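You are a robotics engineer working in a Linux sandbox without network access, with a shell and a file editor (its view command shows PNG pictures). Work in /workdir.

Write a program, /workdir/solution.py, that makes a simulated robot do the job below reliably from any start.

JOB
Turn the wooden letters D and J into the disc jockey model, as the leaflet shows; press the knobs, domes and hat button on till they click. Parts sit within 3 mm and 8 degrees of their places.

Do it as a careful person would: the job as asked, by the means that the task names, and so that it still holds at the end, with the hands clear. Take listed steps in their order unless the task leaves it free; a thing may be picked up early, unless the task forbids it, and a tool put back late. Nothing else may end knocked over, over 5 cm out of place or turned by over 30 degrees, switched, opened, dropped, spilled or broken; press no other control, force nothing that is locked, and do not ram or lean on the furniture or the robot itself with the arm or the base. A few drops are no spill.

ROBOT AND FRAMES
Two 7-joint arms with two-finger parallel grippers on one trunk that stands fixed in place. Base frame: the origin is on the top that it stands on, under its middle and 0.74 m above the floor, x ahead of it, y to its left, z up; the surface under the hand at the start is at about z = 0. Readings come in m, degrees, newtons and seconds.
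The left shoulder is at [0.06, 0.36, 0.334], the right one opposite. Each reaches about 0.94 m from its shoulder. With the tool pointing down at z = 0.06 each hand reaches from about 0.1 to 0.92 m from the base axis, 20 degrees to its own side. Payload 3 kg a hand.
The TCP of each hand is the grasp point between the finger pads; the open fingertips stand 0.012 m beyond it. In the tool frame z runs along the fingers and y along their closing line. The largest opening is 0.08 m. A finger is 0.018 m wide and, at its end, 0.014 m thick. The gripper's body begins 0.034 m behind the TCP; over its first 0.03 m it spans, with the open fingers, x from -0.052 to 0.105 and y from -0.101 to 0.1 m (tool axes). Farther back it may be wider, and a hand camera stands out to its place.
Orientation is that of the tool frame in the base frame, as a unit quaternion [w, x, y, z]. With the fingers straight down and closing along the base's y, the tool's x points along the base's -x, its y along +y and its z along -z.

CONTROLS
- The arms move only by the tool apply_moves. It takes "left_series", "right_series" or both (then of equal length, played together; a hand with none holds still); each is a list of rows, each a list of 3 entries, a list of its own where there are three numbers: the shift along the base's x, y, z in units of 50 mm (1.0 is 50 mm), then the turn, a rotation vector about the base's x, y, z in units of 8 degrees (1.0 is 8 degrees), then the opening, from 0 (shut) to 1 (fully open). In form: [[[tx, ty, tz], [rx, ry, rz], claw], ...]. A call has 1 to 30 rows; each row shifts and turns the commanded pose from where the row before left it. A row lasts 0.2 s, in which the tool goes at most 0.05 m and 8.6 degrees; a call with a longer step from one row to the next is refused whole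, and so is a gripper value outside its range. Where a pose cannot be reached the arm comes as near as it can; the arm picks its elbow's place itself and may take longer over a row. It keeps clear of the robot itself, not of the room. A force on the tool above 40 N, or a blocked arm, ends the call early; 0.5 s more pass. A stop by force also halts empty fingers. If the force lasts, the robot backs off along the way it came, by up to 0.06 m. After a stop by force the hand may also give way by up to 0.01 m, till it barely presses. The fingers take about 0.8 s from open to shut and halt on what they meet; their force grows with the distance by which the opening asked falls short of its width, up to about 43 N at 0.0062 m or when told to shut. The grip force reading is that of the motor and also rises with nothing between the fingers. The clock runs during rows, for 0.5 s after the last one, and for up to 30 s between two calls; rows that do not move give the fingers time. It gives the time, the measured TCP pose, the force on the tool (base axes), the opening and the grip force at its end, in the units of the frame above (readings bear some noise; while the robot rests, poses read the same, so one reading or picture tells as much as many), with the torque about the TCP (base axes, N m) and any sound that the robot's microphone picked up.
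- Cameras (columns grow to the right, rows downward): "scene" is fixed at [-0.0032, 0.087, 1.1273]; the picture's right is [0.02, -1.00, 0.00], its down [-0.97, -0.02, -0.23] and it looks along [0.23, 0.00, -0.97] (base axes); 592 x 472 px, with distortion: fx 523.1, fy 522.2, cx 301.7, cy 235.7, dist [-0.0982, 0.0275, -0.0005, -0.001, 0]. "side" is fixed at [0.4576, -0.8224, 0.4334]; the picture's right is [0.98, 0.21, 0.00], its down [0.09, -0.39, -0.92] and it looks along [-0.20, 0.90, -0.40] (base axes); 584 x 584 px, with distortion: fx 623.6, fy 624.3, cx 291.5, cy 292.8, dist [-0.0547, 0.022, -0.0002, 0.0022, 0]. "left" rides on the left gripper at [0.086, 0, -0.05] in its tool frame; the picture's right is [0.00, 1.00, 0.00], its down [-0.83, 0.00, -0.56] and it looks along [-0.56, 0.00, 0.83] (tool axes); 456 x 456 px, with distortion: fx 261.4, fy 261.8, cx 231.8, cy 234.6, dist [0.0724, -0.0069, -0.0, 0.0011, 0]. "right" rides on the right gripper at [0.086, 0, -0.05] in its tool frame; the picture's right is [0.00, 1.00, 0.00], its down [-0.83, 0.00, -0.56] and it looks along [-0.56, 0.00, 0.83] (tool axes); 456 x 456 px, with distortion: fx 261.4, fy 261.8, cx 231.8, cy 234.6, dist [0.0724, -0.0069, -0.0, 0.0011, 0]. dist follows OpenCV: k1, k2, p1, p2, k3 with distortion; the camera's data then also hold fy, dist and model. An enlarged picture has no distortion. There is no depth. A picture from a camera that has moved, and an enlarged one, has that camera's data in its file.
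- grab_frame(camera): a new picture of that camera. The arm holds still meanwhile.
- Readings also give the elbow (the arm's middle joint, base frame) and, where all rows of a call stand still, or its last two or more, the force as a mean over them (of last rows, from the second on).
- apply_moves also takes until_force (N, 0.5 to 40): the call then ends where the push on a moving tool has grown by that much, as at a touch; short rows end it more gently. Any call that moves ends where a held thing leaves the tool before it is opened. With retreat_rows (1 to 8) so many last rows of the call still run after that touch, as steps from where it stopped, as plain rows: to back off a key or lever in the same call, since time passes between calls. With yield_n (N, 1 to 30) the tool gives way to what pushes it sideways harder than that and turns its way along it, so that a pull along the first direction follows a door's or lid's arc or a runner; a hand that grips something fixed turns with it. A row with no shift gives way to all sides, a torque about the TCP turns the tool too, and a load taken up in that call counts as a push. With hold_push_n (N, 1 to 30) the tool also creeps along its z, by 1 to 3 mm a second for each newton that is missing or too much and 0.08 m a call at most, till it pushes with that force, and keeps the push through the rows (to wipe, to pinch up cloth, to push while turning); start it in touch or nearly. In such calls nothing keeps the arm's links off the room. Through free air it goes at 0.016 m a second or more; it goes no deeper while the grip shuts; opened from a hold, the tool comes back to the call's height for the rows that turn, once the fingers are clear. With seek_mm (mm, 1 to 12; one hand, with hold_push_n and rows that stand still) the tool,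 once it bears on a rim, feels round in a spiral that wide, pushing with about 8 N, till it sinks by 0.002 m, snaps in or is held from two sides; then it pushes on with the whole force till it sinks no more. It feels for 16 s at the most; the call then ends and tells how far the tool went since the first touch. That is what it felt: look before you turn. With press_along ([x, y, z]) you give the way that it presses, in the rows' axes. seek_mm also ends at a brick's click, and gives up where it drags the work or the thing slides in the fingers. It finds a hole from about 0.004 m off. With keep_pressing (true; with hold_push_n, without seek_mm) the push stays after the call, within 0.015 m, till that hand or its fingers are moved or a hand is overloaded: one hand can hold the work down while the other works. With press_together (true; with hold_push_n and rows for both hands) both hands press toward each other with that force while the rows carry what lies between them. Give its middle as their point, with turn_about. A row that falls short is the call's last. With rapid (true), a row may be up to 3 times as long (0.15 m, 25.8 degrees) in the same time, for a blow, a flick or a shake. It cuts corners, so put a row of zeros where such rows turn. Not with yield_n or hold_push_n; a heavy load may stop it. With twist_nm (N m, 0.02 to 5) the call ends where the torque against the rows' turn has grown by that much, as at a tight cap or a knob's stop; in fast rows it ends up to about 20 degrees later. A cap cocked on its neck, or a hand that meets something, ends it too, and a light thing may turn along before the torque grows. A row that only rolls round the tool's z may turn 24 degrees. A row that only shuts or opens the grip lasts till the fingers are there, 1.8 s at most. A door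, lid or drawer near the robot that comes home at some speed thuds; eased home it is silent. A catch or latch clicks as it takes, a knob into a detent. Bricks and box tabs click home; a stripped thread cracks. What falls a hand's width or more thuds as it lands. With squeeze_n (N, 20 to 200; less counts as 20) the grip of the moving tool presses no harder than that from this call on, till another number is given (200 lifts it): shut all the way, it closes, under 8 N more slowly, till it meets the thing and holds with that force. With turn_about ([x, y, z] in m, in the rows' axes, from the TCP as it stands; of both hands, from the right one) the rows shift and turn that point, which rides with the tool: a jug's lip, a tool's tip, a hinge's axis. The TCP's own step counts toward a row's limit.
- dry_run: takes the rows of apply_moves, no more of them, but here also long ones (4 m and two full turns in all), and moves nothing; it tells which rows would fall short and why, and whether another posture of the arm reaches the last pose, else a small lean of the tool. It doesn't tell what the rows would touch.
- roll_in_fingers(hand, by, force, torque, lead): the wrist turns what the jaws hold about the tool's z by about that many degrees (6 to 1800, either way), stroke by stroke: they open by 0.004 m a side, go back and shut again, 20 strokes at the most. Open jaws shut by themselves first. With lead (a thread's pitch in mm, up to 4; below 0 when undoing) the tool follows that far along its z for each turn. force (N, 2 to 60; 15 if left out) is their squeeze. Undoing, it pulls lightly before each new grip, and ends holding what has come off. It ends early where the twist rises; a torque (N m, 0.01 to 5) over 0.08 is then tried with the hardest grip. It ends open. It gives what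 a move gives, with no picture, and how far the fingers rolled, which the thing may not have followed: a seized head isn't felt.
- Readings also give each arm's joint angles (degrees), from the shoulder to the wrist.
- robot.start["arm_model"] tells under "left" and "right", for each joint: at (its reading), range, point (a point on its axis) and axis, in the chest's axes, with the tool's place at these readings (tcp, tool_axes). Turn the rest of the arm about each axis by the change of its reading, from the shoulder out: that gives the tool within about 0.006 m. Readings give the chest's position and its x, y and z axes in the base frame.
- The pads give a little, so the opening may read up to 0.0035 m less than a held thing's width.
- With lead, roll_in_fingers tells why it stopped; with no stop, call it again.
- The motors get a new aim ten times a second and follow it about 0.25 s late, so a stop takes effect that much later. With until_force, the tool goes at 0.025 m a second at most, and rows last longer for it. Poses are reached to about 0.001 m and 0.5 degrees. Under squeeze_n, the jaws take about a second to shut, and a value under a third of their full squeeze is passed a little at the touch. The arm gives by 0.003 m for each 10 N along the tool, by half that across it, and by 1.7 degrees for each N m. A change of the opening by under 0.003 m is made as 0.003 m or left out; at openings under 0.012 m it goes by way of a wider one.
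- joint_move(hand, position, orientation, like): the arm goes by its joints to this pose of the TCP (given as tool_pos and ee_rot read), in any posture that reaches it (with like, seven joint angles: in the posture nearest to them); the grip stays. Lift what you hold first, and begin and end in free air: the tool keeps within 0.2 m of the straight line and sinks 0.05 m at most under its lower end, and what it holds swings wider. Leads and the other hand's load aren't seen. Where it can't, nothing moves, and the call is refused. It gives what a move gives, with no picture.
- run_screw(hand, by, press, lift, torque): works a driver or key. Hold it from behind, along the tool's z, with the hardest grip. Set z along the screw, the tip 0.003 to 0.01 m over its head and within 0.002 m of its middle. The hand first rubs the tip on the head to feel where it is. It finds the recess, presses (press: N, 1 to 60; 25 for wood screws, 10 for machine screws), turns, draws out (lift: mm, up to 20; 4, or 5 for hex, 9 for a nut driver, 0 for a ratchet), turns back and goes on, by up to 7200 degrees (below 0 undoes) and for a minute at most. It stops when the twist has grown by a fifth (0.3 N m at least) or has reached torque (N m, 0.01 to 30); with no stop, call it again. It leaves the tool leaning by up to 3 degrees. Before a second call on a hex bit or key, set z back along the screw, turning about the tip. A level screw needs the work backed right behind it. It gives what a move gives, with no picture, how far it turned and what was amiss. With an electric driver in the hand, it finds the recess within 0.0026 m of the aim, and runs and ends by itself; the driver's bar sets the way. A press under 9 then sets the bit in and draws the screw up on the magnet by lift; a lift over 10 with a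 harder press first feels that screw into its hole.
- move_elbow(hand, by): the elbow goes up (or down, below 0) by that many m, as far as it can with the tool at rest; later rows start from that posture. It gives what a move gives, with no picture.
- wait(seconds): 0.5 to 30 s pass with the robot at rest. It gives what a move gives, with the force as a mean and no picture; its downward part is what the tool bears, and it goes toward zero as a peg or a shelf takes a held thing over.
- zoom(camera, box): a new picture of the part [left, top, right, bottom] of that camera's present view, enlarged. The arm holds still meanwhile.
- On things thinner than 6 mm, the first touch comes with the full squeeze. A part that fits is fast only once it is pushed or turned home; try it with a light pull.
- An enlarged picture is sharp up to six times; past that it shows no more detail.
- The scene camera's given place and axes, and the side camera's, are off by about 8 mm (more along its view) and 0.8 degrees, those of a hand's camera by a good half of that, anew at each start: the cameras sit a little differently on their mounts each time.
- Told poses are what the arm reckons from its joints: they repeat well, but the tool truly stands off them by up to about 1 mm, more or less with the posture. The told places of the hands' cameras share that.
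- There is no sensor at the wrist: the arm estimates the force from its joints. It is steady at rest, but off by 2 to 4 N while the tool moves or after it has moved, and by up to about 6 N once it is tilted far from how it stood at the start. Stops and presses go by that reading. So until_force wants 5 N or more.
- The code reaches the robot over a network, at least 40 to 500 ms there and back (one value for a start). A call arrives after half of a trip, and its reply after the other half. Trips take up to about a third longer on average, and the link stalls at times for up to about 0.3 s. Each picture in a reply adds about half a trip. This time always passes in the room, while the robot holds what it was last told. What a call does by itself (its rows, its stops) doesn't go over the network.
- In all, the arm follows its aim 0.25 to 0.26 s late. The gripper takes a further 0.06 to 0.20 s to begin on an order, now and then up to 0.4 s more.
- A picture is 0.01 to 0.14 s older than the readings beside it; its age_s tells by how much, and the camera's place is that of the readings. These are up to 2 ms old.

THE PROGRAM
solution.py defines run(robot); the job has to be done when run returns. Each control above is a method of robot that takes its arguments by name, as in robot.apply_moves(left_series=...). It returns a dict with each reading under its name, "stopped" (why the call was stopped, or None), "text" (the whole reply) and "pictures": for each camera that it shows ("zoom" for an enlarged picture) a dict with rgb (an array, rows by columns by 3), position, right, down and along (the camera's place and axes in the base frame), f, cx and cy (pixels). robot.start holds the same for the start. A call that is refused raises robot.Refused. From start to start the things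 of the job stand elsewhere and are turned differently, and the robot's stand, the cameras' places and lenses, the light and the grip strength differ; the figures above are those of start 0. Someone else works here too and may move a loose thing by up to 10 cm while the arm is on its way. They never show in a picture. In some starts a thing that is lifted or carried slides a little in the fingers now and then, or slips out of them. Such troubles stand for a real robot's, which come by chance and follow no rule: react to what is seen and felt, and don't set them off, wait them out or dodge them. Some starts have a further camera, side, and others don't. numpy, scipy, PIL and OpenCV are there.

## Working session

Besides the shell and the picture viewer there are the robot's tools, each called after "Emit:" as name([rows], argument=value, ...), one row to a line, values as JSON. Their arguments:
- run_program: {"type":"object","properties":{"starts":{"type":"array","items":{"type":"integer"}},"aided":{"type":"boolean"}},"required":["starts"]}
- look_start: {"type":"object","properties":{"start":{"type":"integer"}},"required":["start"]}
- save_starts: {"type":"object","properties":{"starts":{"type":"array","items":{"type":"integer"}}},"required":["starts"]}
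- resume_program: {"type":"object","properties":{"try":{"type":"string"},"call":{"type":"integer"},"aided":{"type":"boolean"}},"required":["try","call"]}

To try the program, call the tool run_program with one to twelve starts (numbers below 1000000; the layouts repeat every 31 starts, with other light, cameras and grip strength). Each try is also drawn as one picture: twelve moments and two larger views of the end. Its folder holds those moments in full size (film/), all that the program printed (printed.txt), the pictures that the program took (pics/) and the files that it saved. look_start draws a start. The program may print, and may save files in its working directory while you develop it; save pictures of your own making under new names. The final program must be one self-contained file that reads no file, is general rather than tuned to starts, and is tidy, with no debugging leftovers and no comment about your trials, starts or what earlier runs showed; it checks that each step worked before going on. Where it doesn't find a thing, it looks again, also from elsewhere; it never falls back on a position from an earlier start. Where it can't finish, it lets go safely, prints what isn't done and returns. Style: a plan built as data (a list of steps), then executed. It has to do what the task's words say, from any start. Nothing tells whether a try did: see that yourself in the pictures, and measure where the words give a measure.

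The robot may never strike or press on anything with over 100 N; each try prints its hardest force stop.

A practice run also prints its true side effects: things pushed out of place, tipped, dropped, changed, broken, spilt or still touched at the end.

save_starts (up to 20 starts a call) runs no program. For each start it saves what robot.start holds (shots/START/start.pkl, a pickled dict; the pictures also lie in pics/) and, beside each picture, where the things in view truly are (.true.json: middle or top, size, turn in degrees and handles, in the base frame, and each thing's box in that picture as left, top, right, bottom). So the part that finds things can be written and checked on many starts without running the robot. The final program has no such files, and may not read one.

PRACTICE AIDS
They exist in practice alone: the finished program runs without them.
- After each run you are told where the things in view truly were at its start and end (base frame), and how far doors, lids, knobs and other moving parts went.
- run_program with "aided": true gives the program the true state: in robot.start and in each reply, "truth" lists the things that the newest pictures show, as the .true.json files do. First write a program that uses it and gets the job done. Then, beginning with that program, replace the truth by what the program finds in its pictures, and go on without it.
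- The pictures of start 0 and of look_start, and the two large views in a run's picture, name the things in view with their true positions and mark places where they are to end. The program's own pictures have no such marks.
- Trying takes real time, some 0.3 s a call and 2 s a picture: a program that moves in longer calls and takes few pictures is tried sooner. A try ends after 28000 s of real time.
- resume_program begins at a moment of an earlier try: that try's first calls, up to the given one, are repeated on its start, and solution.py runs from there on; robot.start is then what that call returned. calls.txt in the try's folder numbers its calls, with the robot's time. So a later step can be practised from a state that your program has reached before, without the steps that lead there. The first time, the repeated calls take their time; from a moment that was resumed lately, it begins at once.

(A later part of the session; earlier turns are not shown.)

```bash
cd /workdir && awk '/== reaching arm 0/{p=1} p' runs/036_start35/log.txt | cut -c1-230 | head -130
```

```text
[1034|1611| 308|530] == reaching arm 0
[1034|1653| 332|530] take REACHIN(253,-456,12.3)y168 right cost 5.93 w 12 lean 15 15 
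[1070|1674| 332|536]    dry every row is in reach 1.5334519529284079 [-0.8   0.09  0.06 -2.73 -2.67  3.64  0.61]
[1070|1674| 332|537]    watch [0.56 0.27 0.31] mm [ 0.1 -0.  -0.2] deg share 0.98 last 0.98 of 142 sd [0.31 0.35 0.51]
[1074|1677| 332|539]    watch [0.56 0.26 0.19] mm [-0.1  0.  -0.2] deg share 0.98 last 0.98 of 132 sd [0.22 0.24 0.3 ]
[1076|1679| 332|540]    stopped right stopped in row 8 (right hand): the force on the tool changed by as much as was asked; the commanded pose now lies on the row's line, as far along as the tool got [ 0.269 -0.431  0.029] [-0.5  
[1076|1679| 332|540] TROUBLE reaching arm Setback('the right hand met something') 
[1076|1679| 332|540] == reaching arm 1
[1081|1681| 332|543] review [ 0.269 -0.431  0.   ]
[1098|1702| 336|551]    examine REACHIN(254,-456,13.1)y168 views 3 share 0.95 colour 0.94 rival 0.25
[1098|1737| 357|551] take REACHIN(254,-456,13.1)y168 right cost 6.84 w 10 lean 30 30 
[1129|1755| 358|555]    dry every row is in reach 1.433469846667693 [-1.88  0.22  0.54 -2.86 -2.34  3.63  0.29]
[1129|1756| 358|556]    watch [0.57 0.43 0.1 ] mm [-0.2  0.2 -0.1] deg share 0.99 last 0.99 of 128 sd [0.36 0.35 0.39]
[1132|1758| 358|558]    watch [0.58 0.33 0.26] mm [-0.   0.1 -0.1] deg share 1.00 last 1.00 of 109 sd [0.25 0.25 0.25]
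[1135|1760| 358|560]    watch [0.55 0.24 0.34] mm [-0.   0.1 -0.1] deg share 0.99 last 1.00 of 96 sd [0.2  0.2  0.19]
[1137|1762| 358|561]    miss [ 0.46 -0.15  0.43] mm [-0.1  0.1 -0. ] deg width 8.8 force 35 [-1.9 -0.3 -0.9]
[1141|1767| 358|564]    load [-0.02  0.05 -0.22] mm [0.3 0.  0.6] deg firm 0.99 slid 0.99 got 0.99 of 92
[1141|1770| 359|564]    refused joint_move it found no way there; nothing moved
[1141|1770| 359|564]    refused joint_move it found no way there; nothing moved
[1141|1771| 359|564]    refused joint_move it found no way there; nothing moved
[1141|1772| 359|564]    refused joint_move it found no way there; nothing moved
[1141|1773| 359|564]    refused joint_move it found no way there; nothing moved
[1141|1773| 359|564]    refused joint_move it found no way there; nothing moved
[1141|1775| 360|564]    refused joint_move it found no way there; nothing moved
[1141|1775| 360|564]    refused joint_move it found no way there; nothing moved
[1141|1776| 360|564]    refused joint_move it found no way there; nothing moved
[1141|1776| 360|564] TROUBLE reaching arm NoWay('the right arm finds no way there') 
[1141|1776| 360|564] == reaching arm 2
[1141|1778| 360|564]    refused joint_move it found no way there; nothing moved
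[1141|1778| 360|564]    refused joint_move it found no way there; nothing moved
[1141|1778| 360|564]    refused joint_move it found no way there; nothing moved
[1141|1780| 361|564]    refused joint_move it found no way there; nothing moved
[1141|1780| 361|564]    refused joint_move it found no way there; nothing moved
[1141|1781| 361|564]    refused joint_move it found no way there; nothing moved
[1141|1782| 361|564]    refused joint_move it found no way there; nothing moved
[1141|1783| 361|564]    refused joint_move it found no way there; nothing moved
[1141|1783| 361|564]    refused joint_move it found no way there; nothing moved
[1141|1783| 361|564] TROUBLE reaching arm NoWay('the right arm finds no way there') 
[1141|1783| 361|564] == reaching arm 3
[1141|1786| 362|564]    refused joint_move it found no way there; nothing moved
[1141|1786| 362|564]    refused joint_move it found no way there; nothing moved
[1141|1786| 362|564]    refused joint_move it found no way there; nothing moved
[1141|1788| 363|564]    refused joint_move it found no way there; nothing moved
[1141|1789| 363|564]    refused joint_move it found no way there; nothing moved
[1141|1789| 363|564]    refused joint_move it found no way there; nothing moved
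[1141|1791| 363|564]    refused joint_move it found no way there; nothing moved
[1141|1791| 363|564]    refused joint_move it found no way there; nothing moved
[1141|1791| 363|564]    refused joint_move it found no way there; nothing moved
[1141|1791| 363|564] TROUBLE reaching arm NoWay('the right arm finds no way there') 
[1141|1791| 363|564] == reaching arm 4
[1141|1793| 364|564]    refused joint_move it found no way there; nothing moved
[1141|1794| 364|564]    refused joint_move it found no way there; nothing moved
[1141|1794| 364|564]    refused joint_move it found no way there; nothing moved
[1141|1796| 364|564]    refused joint_move it found no way there; nothing moved
[1141|1796| 364|564]    refused joint_move it found no way there; nothing moved
[1141|1797| 364|564]    refused joint_move it found no way there; nothing moved
[1141|1798| 365|564]    refused joint_move it found no way there; nothing moved
[1141|1798| 365|564]    refused joint_move it found no way there; nothing moved
[1141|1799| 365|564]    refused joint_move it found no way there; nothing moved
[1141|1799| 365|564] TROUBLE reaching arm NoWay('the right arm finds no way there') 
[1141|1799| 365|564] == reaching arm 5
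[1141|1801| 365|564]    refused joint_move it found no way there; nothing moved
[1141|1801| 365|564]    refused joint_move it found no way there; nothing moved
[1141|1802| 365|564]    refused joint_move it found no way there; nothing moved
[1141|1804| 366|564]    refused joint_move it found no way there; nothing moved
[1141|1804| 366|564]    refused joint_move it found no way there; nothing moved
[1141|1804| 366|564]    refused joint_move it found no way there; nothing moved
[1141|1806| 366|564]    refused joint_move it found no way there; nothing moved
[1141|1806| 366|564]    refused joint_move it found no way there; nothing moved
[1141|1807| 366|564]    refused joint_move it found no way there; nothing moved
[1141|1807| 366|564] TROUBLE reaching arm NoWay('the right arm finds no way there') 
[1141|1807| 366|564] == reaching arm 6
[1141|1809| 367|564]    refused joint_move it found no way there; nothing moved
[1141|1809| 367|564]    refused joint_move it found no way there; nothing moved
[1141|1809| 367|564]    refused joint_move it found no way there; nothing moved
[1141|1812| 367|564]    refused joint_move it found no way there; nothing moved
[1141|1812| 367|564]    refused joint_move it found no way there; nothing moved
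[1141|1812| 367|564]    refused joint_move it found no way there; nothing moved
[1141|1815| 368|564]    refused joint_move it found no way there; nothing moved
[1141|1815| 368|564]    refused joint_move it found no way there; nothing moved
[1141|1816| 368|564]    refused joint_move it found no way there; nothing moved
[1141|1816| 368|564] TROUBLE reaching arm NoWay('the right arm finds no way there') 
[1141|1816| 368|564] == reaching arm 7
[1141|1818| 368|564]    refused joint_move it found no way there; nothing moved
[1141|1818| 368|564]    refused joint_move it found no way there; nothing moved
[1141|1819| 368|564]    refused joint_move it found no way there; nothing moved
[1141|1821| 369|564]    refused joint_move it found no way there; nothing moved
[1141|1821| 369|564]    refused joint_move it found no way there; nothing moved
[1141|1822| 369|564]    refused joint_move it found no way there; nothing moved
[1141|1824| 369|564]    refused joint_move it found no way there; nothing moved
[1141|1824| 369|564]    refused joint_move it found no way there; nothing moved
[1141|1825| 369|564]    refused joint_move it found no way there; nothing moved
[1141|1825| 369|564] TROUBLE reaching arm NoWay('the right arm finds no way there') 
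[1141|1825| 369|564] == reaching arm 8
[1141|1827| 370|564]    refused joint_move it found no way there; nothing moved
[1141|1827| 370|564]    refused joint_move it found no way there; nothing moved
[1141|1828| 370|564]    refused joint_move it found no way there; nothing moved
[1141|1829| 370|564]    refused joint_move it found no way there; nothing moved
[1141|1830| 370|564]    refused joint_move it found no way there; nothing moved
[1141|1830| 370|564]    refused joint_move it found no way there; nothing moved
[1141|1832| 371|564]    refused joint_move it found no way there; nothing moved
[1141|1832| 371|564]    refused joint_move it found no way there; nothing moved
[1141|1832| 371|564]    refused joint_move it found no way there; nothing moved
[1141|1832| 371|564] TROUBLE reaching arm NoWay('the right arm finds no way there') 
[1141|1832| 371|564] == reaching arm 9
[1141|1835| 372|564]    refused joint_move it found no way there; nothing moved
[1141|1835| 372|564]    refused joint_move it found no way there; nothing moved
[1141|1836| 372|564]    refused joint_move it found no way there; nothing moved
[1141|1838| 372|564]    refused joint_move it found no way there; nothing moved
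[1141|1838| 372|564]    refused joint_move it found no way there; nothing moved
[1141|1839| 372|564]    refused joint_move it found no way there; nothing moved
[1141|1840| 373|564]    refused joint_move it found no way there; nothing moved
[1141|1841| 373|564]    refused joint_move it found no way there; nothing moved
[1141|1841| 373|564]    refused joint_move it found no way there; nothing moved
[1141|1841| 373|564] TROUBLE reaching arm NoWay('the right arm finds no way there') 
[1141|1841| 373|564] == reaching arm 10
[1141|1843| 373|564]    refused joint_move it found no way there; nothing moved
[1141|1843| 373|564]    refused joint_move it found no way there; nothing moved
[1141|1843| 373|564]    refused joint_move it found no way there; nothing moved
[1141|1845| 374|564]    refused joint_move it found no way there; nothing moved
[1141|1845| 374|564]    refused joint_move it found no way there; nothing moved
[1141|1846| 374|564]    refused joint_move it found no way there; nothing moved
[1141|1847| 374|564]    refused joint_move it found no way there; nothing moved
[1141|1847| 374|564]    refused joint_move it found no way there; nothing moved
[1141|1848| 374|564]    refused joint_move it found no way there; nothing moved
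[1141|1848| 374|564] TROUBLE reaching arm NoWay('the right arm finds no way there') 
[1141|1848| 374|564] == reaching arm 11
[1141|1849| 375|564]    refused joint_move it found no way there; nothing moved
[1141|1850| 375|564]    refused joint_move it found no way there; nothing moved
[1141|1850| 375|564]    refused joint_move it found no way there; nothing moved
```

```bash
cd /workdir && for f in runs/03[0-6]*/log.txt; do grep -B3 "is not where it was" $f | grep -E "watch|TROUBLE" | sed -E 's/\[[^]]*\] +//; s/ sd .*//; s/\[[^]]*\] deg//' | tr '\n' ' ' | sed "s/Setback([^)]*) /&\n/g" | sed "s|^|${f:5:12} |" | cut -c1-250; done | grep -v 036_start45 | head -60; grep -n "refutes" -A6 src/45_fit.py src/40_edges.py | head -40
```

```text
030_start31/ watch [-0.27 -1.55  0.75] mm  share 0.60 last 0.60 of 62 TROUBLE hat button Setback('the part is not where it was') 
030_start31/  
030_start32/ watch [-0.02 -0.5   0.08] mm  share 0.98 last 0.98 of 233 watch [-0.02 -0.5   0.09] mm  share 0.50 last 0.02 of 234 TROUBLE mixer Setback('the part is not where it was') 
030_start32/  
030_start37/ watch [ 0.27 -0.2   0.26] mm  share 0.93 last 0.93 of 78 watch [ 0.27 -0.22  0.26] mm  share 0.49 last 0.05 of 80 TROUBLE front knob Setback('the part is not where it was') 
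030_start37/  watch [-0.27  0.77  0.53] mm  share 0.93 last 0.93 of 512 watch [-0.28  0.75  0.55] mm  share 0.94 last 0.96 of 449 watch [-0.16  0.53  0.61] mm  share 0.85 last 0.62 of 392 TROUBLE headphones Setback('the part is not where it was') 
030_start37/  
030_start38/ watch [-0.52  0.78 -0.66] mm  share 0.86 last 0.84 of 230 watch [-0.52  0.49 -0.38] mm  share 0.83 last 0.65 of 129 TROUBLE mixer Setback('the model is not where it was') 
030_start38/  
030_start39/ watch [ 0.45  0.07 -0.85] mm  share 0.84 last 0.73 of 161 watch [ 0.91 -0.23 -1.45] mm  share 0.82 last 0.61 of 100 TROUBLE right desk leg Setback('the model is not where it was') 
030_start39/  
030_start42/ watch [-0.01  1.93 -0.1 ] mm  share 0.23 last 0.23 of 399 TROUBLE right speaker Setback('the part is not where it was') 
030_start42/  
033_start36/ watch [ 0.67 -0.07 -1.17] mm  share 0.88 last 0.88 of 188 watch [ 0.67 -0.08 -1.16] mm  share 0.49 last 0.05 of 169 TROUBLE left record Setback('the part is not where it was') 
033_start36/  
033_start44/ watch [ 0.02 -0.05  1.56] mm  share 0.85 last 0.85 of 101 watch [-0.03 -0.11  1.7 ] mm  share 0.46 last 0.07 of 100 TROUBLE left dome Setback('the part is not where it was') 
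033_start44/  
033_start48/ watch [ 0.36  0.87 -0.7 ] mm  share 0.89 last 0.89 of 187 watch [ 0.46  0.9  -0.57] mm  share 0.60 last 0.24 of 169 TROUBLE left record Setback('the part is not where it was') 
033_start48/  
033_start51/ watch [-0.22  0.71 -1.03] mm  share 0.79 last 0.80 of 225 watch [-0.2   0.75 -0.96] mm  share 0.76 last 0.60 of 139 TROUBLE mixer Setback('the model is not where it was') 
033_start51/  watch [-0.02 -1.97 -2.45] mm  share 0.74 last 0.70 of 98 watch [ 0.04 -2.28 -2.67] mm  share 0.71 last 0.61 of 116 TROUBLE left speaker Setback('the model is not where it was') 
033_start51/  watch [-1.56  2.59 -0.47] mm  share 0.83 last 0.74 of 151 watch [-1.48  2.94 -0.43] mm  share 0.75 last 0.59 of 110 TROUBLE right speaker Setback('the model is not where it was') 
033_start51/  watch [-0.17  0.46 -0.99] mm  share 0.79 last 0.71 of 149 watch [-0.18  1.02 -1.16] mm  share 0.71 last 0.56 of 109 TROUBLE right speaker Setback('the model is not where it was') 
033_start51/  
033_start62/ watch [-0.17 -0.77 -0.44] mm  share 1.00 last 1.00 of 140 watch [-0.14 -1.   -0.48] mm  share 1.00 last 1.00 of 141 watch [-0.13 -0.99 -0.48] mm  share 0.64 last 0.09 of 185 TROUBLE left record Setback('the part is not where it was') 
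033_start62/  
036_start101 watch [ 0.46 -0.15  1.16] mm  share 0.84 last 0.84 of 467 watch [ 0.14 -0.18  0.46] mm  share 0.60 last 0.28 of 456 TROUBLE desk top Setback('the part is not where it was') 
036_start101  watch [ 0.01  1.25 -0.24] mm  share 0.65 last 0.65 of 367 TROUBLE left dome Setback('the model is not where it was') 
036_start101  
036_start106 watch [-0.63 -0.41 -0.87] mm  share 0.62 last 0.62 of 250 TROUBLE left speaker Setback('the model is not where it was') 
036_start106  watch [-0.52  0.09 -1.27] mm  share 0.70 last 0.90 of 83 watch [-0.53  0.11 -1.3 ] mm  share 0.70 last 0.59 of 113 TROUBLE left speaker Setback('the model is not where it was') 
036_start106  watch [ 0.62 -0.01 -0.  ] mm  share 0.93 last 0.93 of 137 watch [ 0.53 -0.05 -0.1 ] mm  share 0.77 last 0.63 of 140 TROUBLE right speaker Setback('the model is not where it was') 
036_start106  watch [-0.12  0.9  -1.16] mm  share 0.84 last 0.83 of 104 watch [-0.13  0.86 -1.32] mm  share 0.78 last 0.59 of 104 TROUBLE right speaker Setback('the model is not where it was') 
036_start106  
036_start34/ watch [ 0.1   0.06 -0.3 ] mm  share 0.84 last 0.84 of 259 watch [ 0.2  -0.03 -0.33] mm  share 0.63 last 0.64 of 205 TROUBLE front knob Setback('the model is not where it was') 
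036_start34/  watch [ 0.7   2.09 -0.09] mm  share 0.87 last 0.87 of 131 watch [ 0.54  2.29 -0.05] mm  share 0.71 last 0.57 of 144 TROUBLE right speaker Setback('the model is not where it was') 
036_start34/  
036_start35/ watch [-0.66 -0.22 -0.07] mm  share 0.84 last 0.84 of 276 watch [-0.23 -0.31  0.72] mm  share 0.62 last 0.18 of 120 TROUBLE reaching arm Setback('the model is not where it was') 
036_start35/  
036_start40/ watch [-0.03  1.85 -0.04] mm  share 0.80 last 0.73 of 151 watch [ 0.03  2.17 -0.07] mm  share 0.78 last 0.64 of 114 TROUBLE right speaker Setback('the model is not where it was') 
036_start40/  
036_start41/ watch [ 1.95 -1.37  0.1 ] mm  share 0.86 last 0.70 of 163 watch [ 2.2  -1.38 -0.2 ] mm  share 0.81 last 0.62 of 122 TROUBLE right speaker Setback('the model is not where it was') 
036_start41/  
036_start46/ watch [ 0.2  -0.3  -1.22] mm  share 0.64 last 0.64 of 223 TROUBLE front knob Setback('the model is not where it was') 
036_start46/  watch [-0.47 -0.51  0.04] mm  share 0.37 last 0.37 of 446 TROUBLE shirt Setback('the model is not where it was') 
036_start46/  watch [-0.29  0.24 -0.18] mm  share 0.28 last 0.28 of 121 TROUBLE reaching arm Setback('the part is not where it was') 
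036_start46/  
src/45_fit.py:28:    def refutes(self, least_share):
src/45_fit.py-29-        """Whether the last view should show enough of the bodies to tell, and doesn't."""
src/45_fit.py-30-        return self.support[-1, 1] > 30 and self.last_share < least_share
src/45_fit.py-31-
src/45_fit.py-32-    @property
src/45_fit.py-33-    def evidence(self):
src/45_fit.py-34-        found, sought = self.support.sum(0)
```

```bash
cd /workdir && python tmp/q8.py 036 033 2>&1 | awk '{k=$0} !(k in s){s[k]=1; print}' | cut -c1-200 | awk 'NR<4 || NR%4==0' | head -70
```

```text
9480 669
col, other0, other2, self0, self2, trunk
l [307 473 344 220 128 262] [170 425 343 109  87 135] m28 [366 180 122] [-0.4  0.1 -0.  -2.5 -0.3  2.2  2.9] 1.20
l [128  68  71 335 155 126] [128  68  71 247 150 126] m52 [ 269 -271  119] [-1.3  0.6  0.  -1.8 -0.   2.4 -1.2] 1.25
r [180 440 358 154  47 238] [100 440 358  43  32 238] m13 [ 481 -440  245] [-0.9 -0.5  0.8 -2.8 -1.   2.8  0.8] 1.65
r [118 492 476  91  41 339] [100 492 476  43  41 339] m8 [ 397 -517  168] [-1.1 -0.2  0.4 -2.9 -1.4  3.2  0.3] 1.17
r [294 349 333 261 152 221] [205 349 333 181  84 200] m29 [489  47 245] [-0.2  0.3  0.8 -2.3 -1.1  3.2 -0.9] 0.94
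r [362 306 280 294 165 218] [205 306 280 181  84 201] m44 [475 112 231] [-0.1  0.4  0.9 -2.2 -1.1  2.9 -1.2] 1.20
r [366 323 320 291 160 219] [205 323 320 181  84 200] m41 [525  57 246] [ 0.1  0.2  0.5 -2.3 -0.6  3.  -1.4] 1.54
r [530 378 323 328 167 280] [205 378 323 181  84 202] m54 [600  31 310] [-0.2  0.3  0.8 -2.1 -0.8  2.8 -1.4] 1.32
r [438 322 260 345 165 257] [205 322 260 181  84 202] m64 [558 119 243] [-0.1  0.6  0.9 -1.9 -1.   2.6 -1.5] 1.60
l [145  83  62 377 147 122] [145  83  62 314 147 122] m42 [ 265 -380  118] [-1.1  1.  -0.3 -1.1  0.2  2.   2.5] 0.98
r [252 277 316 181 136 166] [242 277 316 181 101 166] m9 [ 325 -127  142] [ 1.1  0.1 -0.1 -2.5  2.6  3.6  1.5] 1.73
r [254 320 336 172 135 178] [254 320 336 172  99 178] m13 [ 367 -146  151] [ 1.2  0.1 -0.4 -2.5  2.6  3.5  1.4] 2.11
r [281 377 347 211 125 207] [281 377 347 190  99 207] m20 [ 445 -181  184] [ 0.5  0.   0.2 -2.6  2.   3.4  1.6] 1.23
l [170 494 384 100 114 188] [170 494 384 100 100 158] m8 [311 233 124] [ 0.1  0.1 -0.2 -2.7  2.5  3.6  2.1] 1.45
l [206 521 382 138 111 162] [206 515 382 138 100 161] m11 [341 229 127] [-0.1  0.1  0.1 -2.7  2.3  3.5  2. ] 1.56
l [221 515 383 173 108 183] [221 515 383 153 100 183] m13 [368 233 128] [-0.3  0.1  0.3 -2.7  2.1  3.5  1.9] 1.66
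l [264 323 225 144 132 135] [264 323 225 144 105 133] m30 [233  64 253] [ 1.2  0.4 -2.2 -2.5  0.2  1.8  0. ] 1.86
l [358 567 421 210 138 306] [358 524 285 210 105 210] m43 [469 269 249] [ 1.1  0.2 -1.6 -2.3  0.7  1.6  0.1] 1.31
l [200 369 289  97 116 145] [194 369 289  78 115 135] m23 [301 259 198] [ 0.3 -0.  -1.2 -2.6  0.6  1.6  1.2] 0.93
l [206 466 306 147 127 163] [177 448 306 132  51 158] m10 [318 161 128] [-1.3  0.2  0.8 -2.6  2.6  3.5 -0.7] 1.78
l [199 352 256 102 114 175] [188 351 255  72 114 105] m23 [323 246 289] [-0.1 -0.3 -0.9 -2.6  0.7  1.5 -0.7] 1.43
l [187 441 391  75  83 160] [186 436 353  75  83 147] m9 [311 206 132] [ 1.4  0.7 -1.8 -2.9  1.1  2.2 -0.8] 0.35
l [184 435 408 124  55 156] [184 435 386 124  55 156] m5 [308 192 122] [-1.7 -0.7  1.4 -2.9  1.2  2.3 -0.8] 2.24
l [291 431 333 235 119 232] [205 431 333 160 104 192] m19 [447  24 215] [-1.   0.1  0.5 -2.6  0.9  3.4  0.7] 1.10
l [181 436 406  54  73 131] [181 353 262  54  73 129] m4 [308 193 122] [ 1.6  0.5 -1.9 -3.   1.   2.5  3.5] 1.04
l [252 435 351 135 129 151] [224 435 342 131 125 151] m19 [410 192 117] [ 0.   0.2 -0.7 -2.5 -2.2  3.4  1.6] 0.92
l [179 453 406  53  72 128] [179 450 336  53  72 128] m4 [309 192 122] [ 1.6  0.5 -1.9 -3.   1.   2.5 -1.7] 1.24
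l [168 541 398  94 116 190] [168 541 398  94 112 190] m9 [312 237 124] [ 0.4  0.1 -0.5 -2.6  2.6  3.6 -1.2] 1.10
l [197 555 388 133 113 197] [197 555 388 133 112 197] m12 [355 239 126] [-0.1  0.1  0.1 -2.7  2.3  3.5 -0.7] 1.21
l [218 572 387 159 111 206] [218 572 387 159 111 206] m14 [387 253 126] [-0.3  0.1  0.4 -2.7  2.1  3.5 -0.5] 1.39
l [168 493 384  73 108 188] [168 493 384  73 108 188] m3 [312 237 124] [ 1.1  0.6 -1.6 -2.7 -2.3  3.7  3.5] 0.69
l [309 441 337 220 139 240] [303 441 337 220 135 234] m26 [397 172 145] [-0.3  0.1 -0.3 -2.4  0.4  2.1 -1.6] 0.99
l [202 152  70 395 125  98] [202 149  70 388 121  98] m38 [ 382 -315  150] [-1.3  1.1  0.2 -0.9  0.1  1.7 -0.9] 0.84
l [202 145  82 376 152 145] [202 145  82 376 126 137] m47 [ 383 -304  151] [-1.1  0.9 -0.2 -1.2  0.4  1.9  0.3] 0.71
l [185 131  53 392 168 100] [170 129  39 310 168 100] m13 [ 375 -322  153] [-1.3  1.1  0.1 -0.9  0.3  1.7  3.4] 1.44
l [207 147  89 323 165 162] [207 147  87 323 136 120] m39 [ 364 -264  153] [-1.1  0.6  0.  -1.8  0.5  2.7 -1.4] 1.60
l [107 636 457  50  21 368] [ 93 568 413  30  21 273] m10 [ 19 501 142] [-0.  -0.6  1.5 -2.9  0.8  1.4 -0.6] 1.01
r [8993  548  331  115   24  197] [8946  344   90  115   24   45] m15 [ 118 -279  590] [ 2.6 -1.1  0.3 -2.8 -1.2  0.4 -0.6] 1.70
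l [125  66  64 345 149 167] [121  63  64 340 144 164] m50 [ 260 -333  121] [-0.9  0.9 -0.5 -1.4  0.5  2.2 -0.9] 0.40
l [317 285 194 317 165 191] [223 185  54 230 125  74] m8 [373 -59 259] [-0.9  0.3 -0.1 -1.9  0.2  1.7  3.5] 1.58
l [183 597 362 112  94 302] [178 597 361 103  94 291] m13 [289 464 161] [ 1.2 -0.3 -0.6 -2.8 -0.5  1.9  2.5] 0.96
l [147 541 374  85  83 183] [147 541 352  85  80 181] m9 [273 337 145] [-0.2 -0.2 -0.1 -2.9  0.3  2.  -0.3] 1.42
l [162 491 304  87  82 149] [149 491 304  73  80 149] m8 [271 308 151] [ 0.3 -0.3 -0.9 -2.9  0.2  2.  -0.9] 1.20
l [151 501 306  76  78 171] [151 501 306  76  78 171] m7 [292 315 154] [ 0.3 -0.4 -0.9 -2.9  0.2  2.1 -0.5] 1.14
l [162 520 273  84  81 151] [162 520 273  84  80 151] m8 [291 352 148] [ 0.7 -0.5 -1.  -2.9 -0.2  2.1  0.4] 0.79
l [212 635 419 180  87 280] [212 635 399 170  87 272] m10 [486 351 220] [-0.3 -0.3  0.4 -2.9  0.5  3.  -0.9] 0.72
l [156 105  64 350 163 184] [156 105  59 342 155 184] m42 [ 328 -380  164] [-0.7  1.  -0.8 -1.3  0.9  2.2  2.7] 0.30
l [170 118  71 360 187 197] [170 118  71 290 102 197] m13 [ 351 -380  169] [-0.8  1.  -0.8 -1.2  0.9  2.1  3.4] 2.10
l [209 155  98 336 175 225] [163 110  71 336 145 188] m48 [ 374 -348  163] [-0.6  0.9 -0.7 -1.5  0.6  2.5 -0.2] 1.28
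l [252 194 145 363 175 233] [169 116  72 356 141 194] m38 [ 384 -356  151] [-0.7  1.1 -0.7 -1.1  0.3  2.1  1. ] 0.81
l [203 144 104 340 184 222] [160 107  68 340 147 190] m43 [ 341 -360  155] [-0.6  1.  -0.8 -1.4  0.4  2.4  0.8] 1.05
l [166 131  38 348 148 213] [145 100  38 348 143 198] m50 [ 302 -380  240] [-0.8  0.8 -0.8 -1.3  0.8  2.1  1.7] 0.84
r [210  75 166 392 147 199] [210  75 166 387 144 199] m13 [485 361 182] [ 1.1  1.1  0.1 -0.9 -0.5  2.1  1.8] 0.84
r [296 154 222 388 185 243] [296 154 176 379 159 243] m36 [533 315 166] [ 1.   1.1 -0.1 -0.8  0.1  2.  -2.7] 1.48
r [342 497 363 257 140 277] [330 497 363 257 136 277] m26 [ 473 -340  157] [ 0.2  0.2  0.  -2.3 -0.5  1.9  1.6] 0.95
r [253 121 194 386 149 220] [200  67 151 386 144 198] m38 [514 327 166] [ 1.1  1.1 -0.2 -0.9  0.   2.1 -1.5] 0.53
r [277 145 214 387 186 237] [197  63 148 384 145 194] m37 [525 316 160] [ 1.   1.1 -0.2 -0.9  0.1  2.1 -2.7] 0.82
r [277 146 216 391 182 237] [277 146 216 391 151 237] m48 [527 325 227] [ 0.8  0.9  0.3 -1.1 -0.5  2.3  0. ] 0.43
r [254 121 102 332 154 198] [250 114 102 332 144 198] m12 [405 316 262] [ 1.5  0.6 -0.6 -1.6  0.9  2.3  1.9] 1.98
r [237 111 135 392 189 251] [237 111 135 392 145 242] m55 [369 350 274] [ 0.7  0.8  0.6 -1.3 -0.2  2.1 -2.7] 0.99
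r [180  54 122 365 172 181] [145  34 116 331 161 159] m57 [332 335 169] [ 0.8  0.7  0.5 -1.6 -0.3  2.5 -1.7] 0.78
r [180  61 141 399 136 213] [166  38  93 382 136 203] m13 [321 352 216] [ 0.7  1.   0.8 -1.2 -0.3  1.9  1.9] 1.15
r [290 155 171 364 186 258] [175  48 119 364 142 208] m66 [378 310 261] [ 0.8  0.6  0.3 -1.6  0.6  2.3 -2.2] 1.24
l [188 539 377 129  97 197] [184 539 377 127  97 197] m14 [331 330 159] [-0.5 -0.2  0.1 -2.8  0.6  2.  -0.8] 1.34
l [177 521 377 122  80 160] [159 521 357  94  80 160] m8 [303 299 190] [-0.3 -0.4 -0.2 -2.9  0.3  2.  -1.4] 1.58
l [236 636 410 197 129 285] [202 626 410 155 109 285] m8 [368 506 138] [-0.1  0.1  0.4 -2.5 -2.7  3.5 -1.1] 1.83
l [243 635 422 180 125 311] [202 626 422 147 109 311] m20 [387 556 142] [ 0.2  0.1  0.  -2.6 -2.3  3.4 -1.2] 1.32
l [151 604 390  91  62 340] [151 604 362  91  62 305] m7 [115 633 166] [-0.9  0.3  1.4 -2.9  1.   1.9  0.4] 0.58
```

```bash
cd /workdir && awk '/== reaching arm 12/{p=1} p' runs/036_start35/log.txt | grep -vE "refused|verify (left|right|front|rear)" | cut -c1-250 | head -90; grep -m3 -E "stopped right" runs/036_start35/log.txt | cut -c200-400
```

```text
[1141|1855| 376|564] == reaching arm 12
[1141|1864| 377|564] TROUBLE reaching arm NoWay('the right arm finds no way there') 
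[1141|1864| 377|564] == reaching arm 13
[1141|1871| 379|564] TROUBLE reaching arm NoWay('the right arm finds no way there') 
[1141|1871| 379|564] == reaching arm 14
[1141|1877| 380|564] TROUBLE reaching arm NoWay('the right arm finds no way there') 
[1141|1877| 380|564] == reaching arm 15
[1141|1884| 382|564] TROUBLE reaching arm NoWay('the right arm finds no way there') 
[1141|1884| 382|564] == raised arm 0
[1199|1912| 397|565] TROUBLE raised arm NoWay('the right arm finds no way there') 
[1199|1912| 397|565] == raised arm 1
[1233|1958| 401|571]    load [-0.03  0.24 -0.18] mm [ 0.5 -0.   0.9] deg firm 0.99 slid 1.00 got 0.99 of 92
[1241|1966| 401|573]    push 5 True [0.28 0.94 0.2 ] mm [-0.1  0.1  0.1] deg [1.1 0.3 0.9] ['head pan, tilt: [-3.2, 64.9]']
[1246|1970| 401|576] == raised arm 2
[1246|1970| 401|576] review [0.34  0.215 0.   ]
[1268|1993| 405|585]    examine REACHIN(340,215,12.3)y-1 views 3 share 0.96 colour 0.95 rival 0.45
[1268|2122| 482|585] take RAISED_(76,-152,8.2)y-173^89 right cost 9.62 w 13 lean 49 34 aside
[1308|2144| 482|591]    watch [ 0.44 -0.25  0.13] mm [ 0.2 -0.4 -0.2] deg share 0.98 last 0.98 of 125 sd [0.31 0.31 0.54]
[1312|2147| 482|593]    watch [ 0.36 -0.3  -0.02] mm [ 0.3 -0.6 -0.3] deg share 0.97 last 0.97 of 126 sd [0.22 0.22 0.34]
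[1315|2149| 482|595]    watch [ 0.37 -0.36  0.15] mm [ 0.2 -0.5 -0.3] deg share 0.97 last 0.97 of 128 sd [0.18 0.18 0.26]
[1317|2150| 482|596]    miss [ 0.39 -0.32  0.18] mm [-0.  0. -0.] deg width 12.5 force 35 [ 0.3 -1.1  0.5]
[1320|2156| 482|599]    load [-1.24  0.03  1.48] mm [-0.7  1.9 -0.3] deg firm 0.81 slid 0.95 got 0.95 of 100
[1328|2170| 483|603]    load [-0.06 -0.03  0.57] mm [-0.3  2.4  0.7] deg firm 0.85 slid 0.92 got 0.85 of 105
[1335|2179| 483|605]    push 5 False [-0.19 -0.24 -1.1 ] mm [-0.3 -0.2  0.2] deg [-2.4 -0.2  0.1] ['head pan, tilt: [-3.2, 64.9]']
[1341|2186| 483|609] == raised arm 3
[1341|2186| 483|609] review [0.286 0.236 0.   ]
[1363|2205| 486|619]    examine RAISED_(286,233,14.4)y72^90 views 3 share 0.91 colour 0.99 rival 0.84
[1372|2216| 488|623]    examine RAISED_(286,233,14.3)y72^90 views 5 share 0.91 colour 0.95 rival 0.67
[1372|2217| 490|623] take RAISED_(286,233,14.3)y72^90 left cost 5.05 w 10 lean 45 45 
[1380|2222| 490|627]    watch [0.18 0.04 0.53] mm [-0.4 -0.2  0.2] deg share 0.97 last 0.97 of 142 sd [0.31 0.3  0.48]
[1384|2225| 490|629]    watch [ 0.13 -0.06  0.47] mm [-0.4 -0.2  0.2] deg share 0.98 last 0.99 of 128 sd [0.22 0.21 0.31]
[1386|2227| 490|631]    watch [ 0.13 -0.08  0.44] mm [-0.4 -0.   0.2] deg share 0.98 last 0.99 of 131 sd [0.18 0.18 0.24]
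[1388|2228| 490|632]    miss [ 0.06 -0.12 -0.19] mm [-0.3  0.1  0.2] deg width 8.8 force 35 [-0.1 -0.8  2.6]
[1392|2233| 490|635]    load [-0.    0.35  0.09] mm [ 0.2 -0.5  0.8] deg firm 0.98 slid 0.97 got 0.98 of 105
[1396|2241| 490|638]    load [-0.19  0.26  0.34] mm [ 0.1 -0.6  0.6] deg firm 1.00 slid 1.00 got 1.00 of 112
[1396|2241| 490|638]    watch [-0.47  0.18  0.11] mm [-0.1  0.1 -0.3] deg share 0.99 last 0.99 of 244 sd [0.46 0.31 0.33]
[1399|2244| 490|640]    load [-0.17  0.28  0.32] mm [ 0.1 -0.6  0.6] deg firm 0.99 slid 0.99 got 0.99 of 112
[1399|2244| 491|640]    watch [-0.5   0.23  0.18] mm [-0.1  0.3 -0.2] deg share 0.97 last 0.96 of 219 sd [0.32 0.22 0.23]
[1400|2246| 491|642]    load [0.02 0.38 0.22] mm [ 0.1 -0.4  0.8] deg firm 0.96 slid 0.96 got 0.96 of 111
[1400|2246| 491|642]    watch [-0.54  0.26  0.2 ] mm [-0.1  0.4 -0.2] deg share 0.95 last 0.91 of 174 sd [0.26 0.18 0.18]
[1404|2252| 491|644]    push 9 True [ 0.02  0.64 -0.42] mm [-0.1 -0.1 -0.1] deg [-0.4  1.   1. ] ['head pan, tilt: [-3.2, 64.9]']
[1409|2258| 491|648]    verify raised arm [ 0.08 -1.24  0.54] mm [-4.5  0.  -0.1] deg views 1 share 0.95 of 127 colour 0.96 rival 0.11
[1409|2258| 491|648] == J head 0
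[1409|2261| 494|648] take HEAD(540,-376,29.4)y168 right cost 1.35 w 20 lean 15 15 
[1423|2269| 494|655]    watch [-0.29 -0.16  0.01] mm [ 0.1  0.3 -0.2] deg share 0.99 last 0.99 of 193 sd [0.36 0.31 0.36]
[1426|2271| 495|657]    watch [-0.26 -0.25 -0.06] mm [ 0.1  0.3 -0.2] deg share 0.99 last 1.00 of 187 sd [0.25 0.22 0.24]
[1428|2273| 495|659]    watch [-0.22 -0.27 -0.04] mm [ 0.1  0.3 -0.2] deg share 0.98 last 0.96 of 174 sd [0.21 0.18 0.19]
[1430|2274| 495|660]    miss [-0.24 -0.08  0.69] mm [ 0.  -0.1  0.2] deg width 20.0 force 35 [-1.3  0.4 -1.5]
[1434|2281| 495|663]    load [-0.11 -0.04 -0.05] mm [0.  0.2 0.1] deg firm 0.97 slid 0.96 got 0.97 of 159
[1442|2293| 495|667]    load [ 0.16 -0.04 -0.13] mm [-0.   0.3  0. ] deg firm 0.95 slid 0.98 got 0.95 of 159
[1442|2293| 495|667]    watch [ 0.12 -1.02 -0.27] mm [ 0.1 -0.1  0.3] deg share 0.93 last 0.93 of 237 sd [0.31 0.7  0.7 ]
[1444|2296| 495|669]    load [-0.08  0.01 -0.03] mm [-0.1  0.2  0. ] deg firm 0.99 slid 0.99 got 0.99 of 156
[1444|2296| 496|669]    watch [ 0.12 -0.99 -0.27] mm [ 0.1 -0.1  0.3] deg share 0.92 last 0.92 of 215 sd [0.22 0.5  0.49]
[1446|2300| 496|671]    load [-0.08 -0.04 -0.02] mm [0.  0.2 0. ] deg firm 0.98 slid 0.98 got 0.98 of 157
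[1446|2300| 496|671]    watch [ 0.12 -0.9  -0.26] mm [ 0.3 -0.2  0.2] deg share 0.95 last 1.00 of 112 sd [0.18 0.38 0.37]
[1450|2309| 496|673]    push 9 True [-0.9   0.26  0.41] mm [-0.2 -0.1 -0.2] deg [-0.6  0.6  1.4] ['head pan, tilt: [-3.2, 64.9]']
[1454|2315| 496|677]    verify J head [-0.28  0.32  0.2 ] mm [ 0.1  0.1 -0.1] deg views 1 share 1.00 of 186 colour 0.94 rival 0.36
[1454|2315| 496|677] == D hat 0
[1454|2319| 500|677] take HAT(400,-345,29.0)y-5 right cost 1.87 w 20 lean 0 0 
[1464|2326| 500|682]    watch [-0.08  0.54  0.02] mm [ 0.1 -0.   0. ] deg share 1.00 last 1.00 of 182 sd [0.34 0.3  0.38]
[1467|2328| 500|684]    watch [-0.14  0.5   0.06] mm [ 0.1 -0.  -0. ] deg share 1.00 last 0.99 of 171 sd [0.24 0.22 0.27]
[1470|2331| 500|686]    watch [-0.12  0.52  0.1 ] mm [ 0.1 -0.1 -0. ] deg share 1.00 last 0.99 of 159 sd [0.2  0.18 0.21]
[1471|2332| 500|687]    miss [-0.11 -0.01 -0.13] mm [-0.2  0.   0.3] deg width 19.5 force 35 [ 0.4 -0.4  0.5]
[1475|2338| 500|690]    load [ 0.04 -0.03 -0.05] mm [0.  0.4 0.2] deg firm 0.99 slid 0.98 got 0.99 of 139
[1480|2345| 501|693]    load [-0.02 -0.12  2.9 ] mm [ 0.1 -0.1  0.2] deg firm 0.80 slid 0.97 got 0.97 of 139
[1480|2345| 501|693]    watch [-0.06  0.43 -0.19] mm [-0.1 -0.1 -0.4] deg share 1.00 last 1.00 of 155 sd [0.32 0.54 0.86]
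[1482|2348| 501|695]    load [0.01 0.02 0.  ] mm [-0.   0.  -0.1] deg firm 0.97 slid 0.98 got 0.97 of 139
[1482|2348| 501|695]    watch [-0.09  0.45 -0.32] mm [-0.1 -0.2 -0.3] deg share 0.99 last 0.99 of 148 sd [0.23 0.39 0.64]
[1484|2350| 501|697]    load [-0.    0.04  0.01] mm [-0.   0.  -0.1] deg firm 0.98 slid 0.98 got 0.98 of 139
[1484|2351| 501|697]    watch [-0.12  0.38 -0.07] mm [-0.1 -0.2 -0.3] deg share 0.99 last 0.98 of 157 sd [0.19 0.31 0.5 ]
[1488|2358| 501|699]    push 9 True [1.24 0.55 0.5 ] mm [0.3 0.2 0.4] deg [-1.  -0.1  1. ] ['head pan, tilt: [-3.2, 64.9]']
[1492|2364| 502|703]    verify D hat [ 0.01 -0.33 -0.16] mm [-0.3  0.1  0.5] deg views 1 share 0.96 of 170 colour 0.89 rival 0.00
[1492|2364| 502|703] == headphones 0
[1492|2457| 565|703] take HEADPHO(361,-298,16.8)y129^95 left cost 6.04 w 12 lean 10 10 aside
[1533|2480| 565|710]    watch [ 0.31 -0.05 -0.06] mm [-0.1  0.  -0. ] deg share 0.91 last 0.91 of 483 sd [0.32 0.31 0.41]
[1538|2483| 565|712]    watch [ 0.3  -0.12  0.11] mm [-0.1  0.2 -0.1] deg share 0.92 last 0.91 of 510 sd [0.22 0.22 0.29]
[1540|2485| 565|714]    watch [ 0.3  -0.2   0.19] mm [-0.1  0.3 -0.1] deg share 0.93 last 0.96 of 380 sd [0.18 0.18 0.21]
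[1542|2486| 565|715]    miss [-0.52 -0.04  0.34] mm [-0.1  0.3 -0.4] deg width 11.5 force 35 [-0.3  1.2  1.4]
[1546|2491| 565|718]    load [-1.36  0.2   4.48] mm [-0.1 -4.4  0.1] deg firm 0.88 slid 0.90 got 0.88 of 373
[1553|2501| 566|722]    load [-0.08 -0.08  0.17] mm [ 0.1 -0.1 -0. ] deg firm 0.88 slid 0.88 got 0.88 of 374
[1560|2509| 566|724]    push 5 True [-0.62  0.14  0.19] mm [ 0.3  0.  -0.2] deg [-0.8  0.   2. ] ['head pan, tilt: [-3.2, 64.9]']
[1565|2512| 566|727] == headphones 1
[1565|2512| 566|727] review [0.499 0.405 0.   ]
[1581|2525| 567|734]    examine HEADPHO(499,405,10.7)y-0^95 views 3 share 0.94 colour 0.84 rival -0.09
[1581|2527| 568|734] take HEADPHO(499,405,10.7)y-0^95 left cost 2.55 w 68 lean 20 75 
[1586|2531| 568|738]    watch [ 0.21 -0.24  0.12] mm [ 0.1  0.1 -0.1] deg share 0.97 last 0.97 of 473 sd [0.3  0.35 0.36]
[1590|2533| 568|740]    watch [ 0.15 -0.18  0.23] mm [ 0.1  0.1 -0.1] deg share 0.97 last 0.97 of 406 sd [0.21 0.25 0.24]
[1593|2536| 569|742]    watch [ 0.17 -0.11  0.28] mm [ 0.   0.  -0.1] deg share 0.97 last 0.98 of 302 sd [0.18 0.2  0.19]
[1595|2538| 569|743]    miss [-0.36  0.25  0.42] mm [0.4 0.  0.1] deg width 67.3 force 35 [-0.3  0.1  2.7]
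[1598|2543| 569|746]    load [ 0.06  0.01 -0.32] mm [0.3 0.  0. ] deg firm 0.99 slid 0.99 got 0.99 of 275
1.4  -0.18  2.46 -0.44]
 [ 0.269 -0.431  0.029] [-0.5  0.1 -0.8] [-1.01  0.43  0.22 -2.69 -2.53  3.36  0.36]
```

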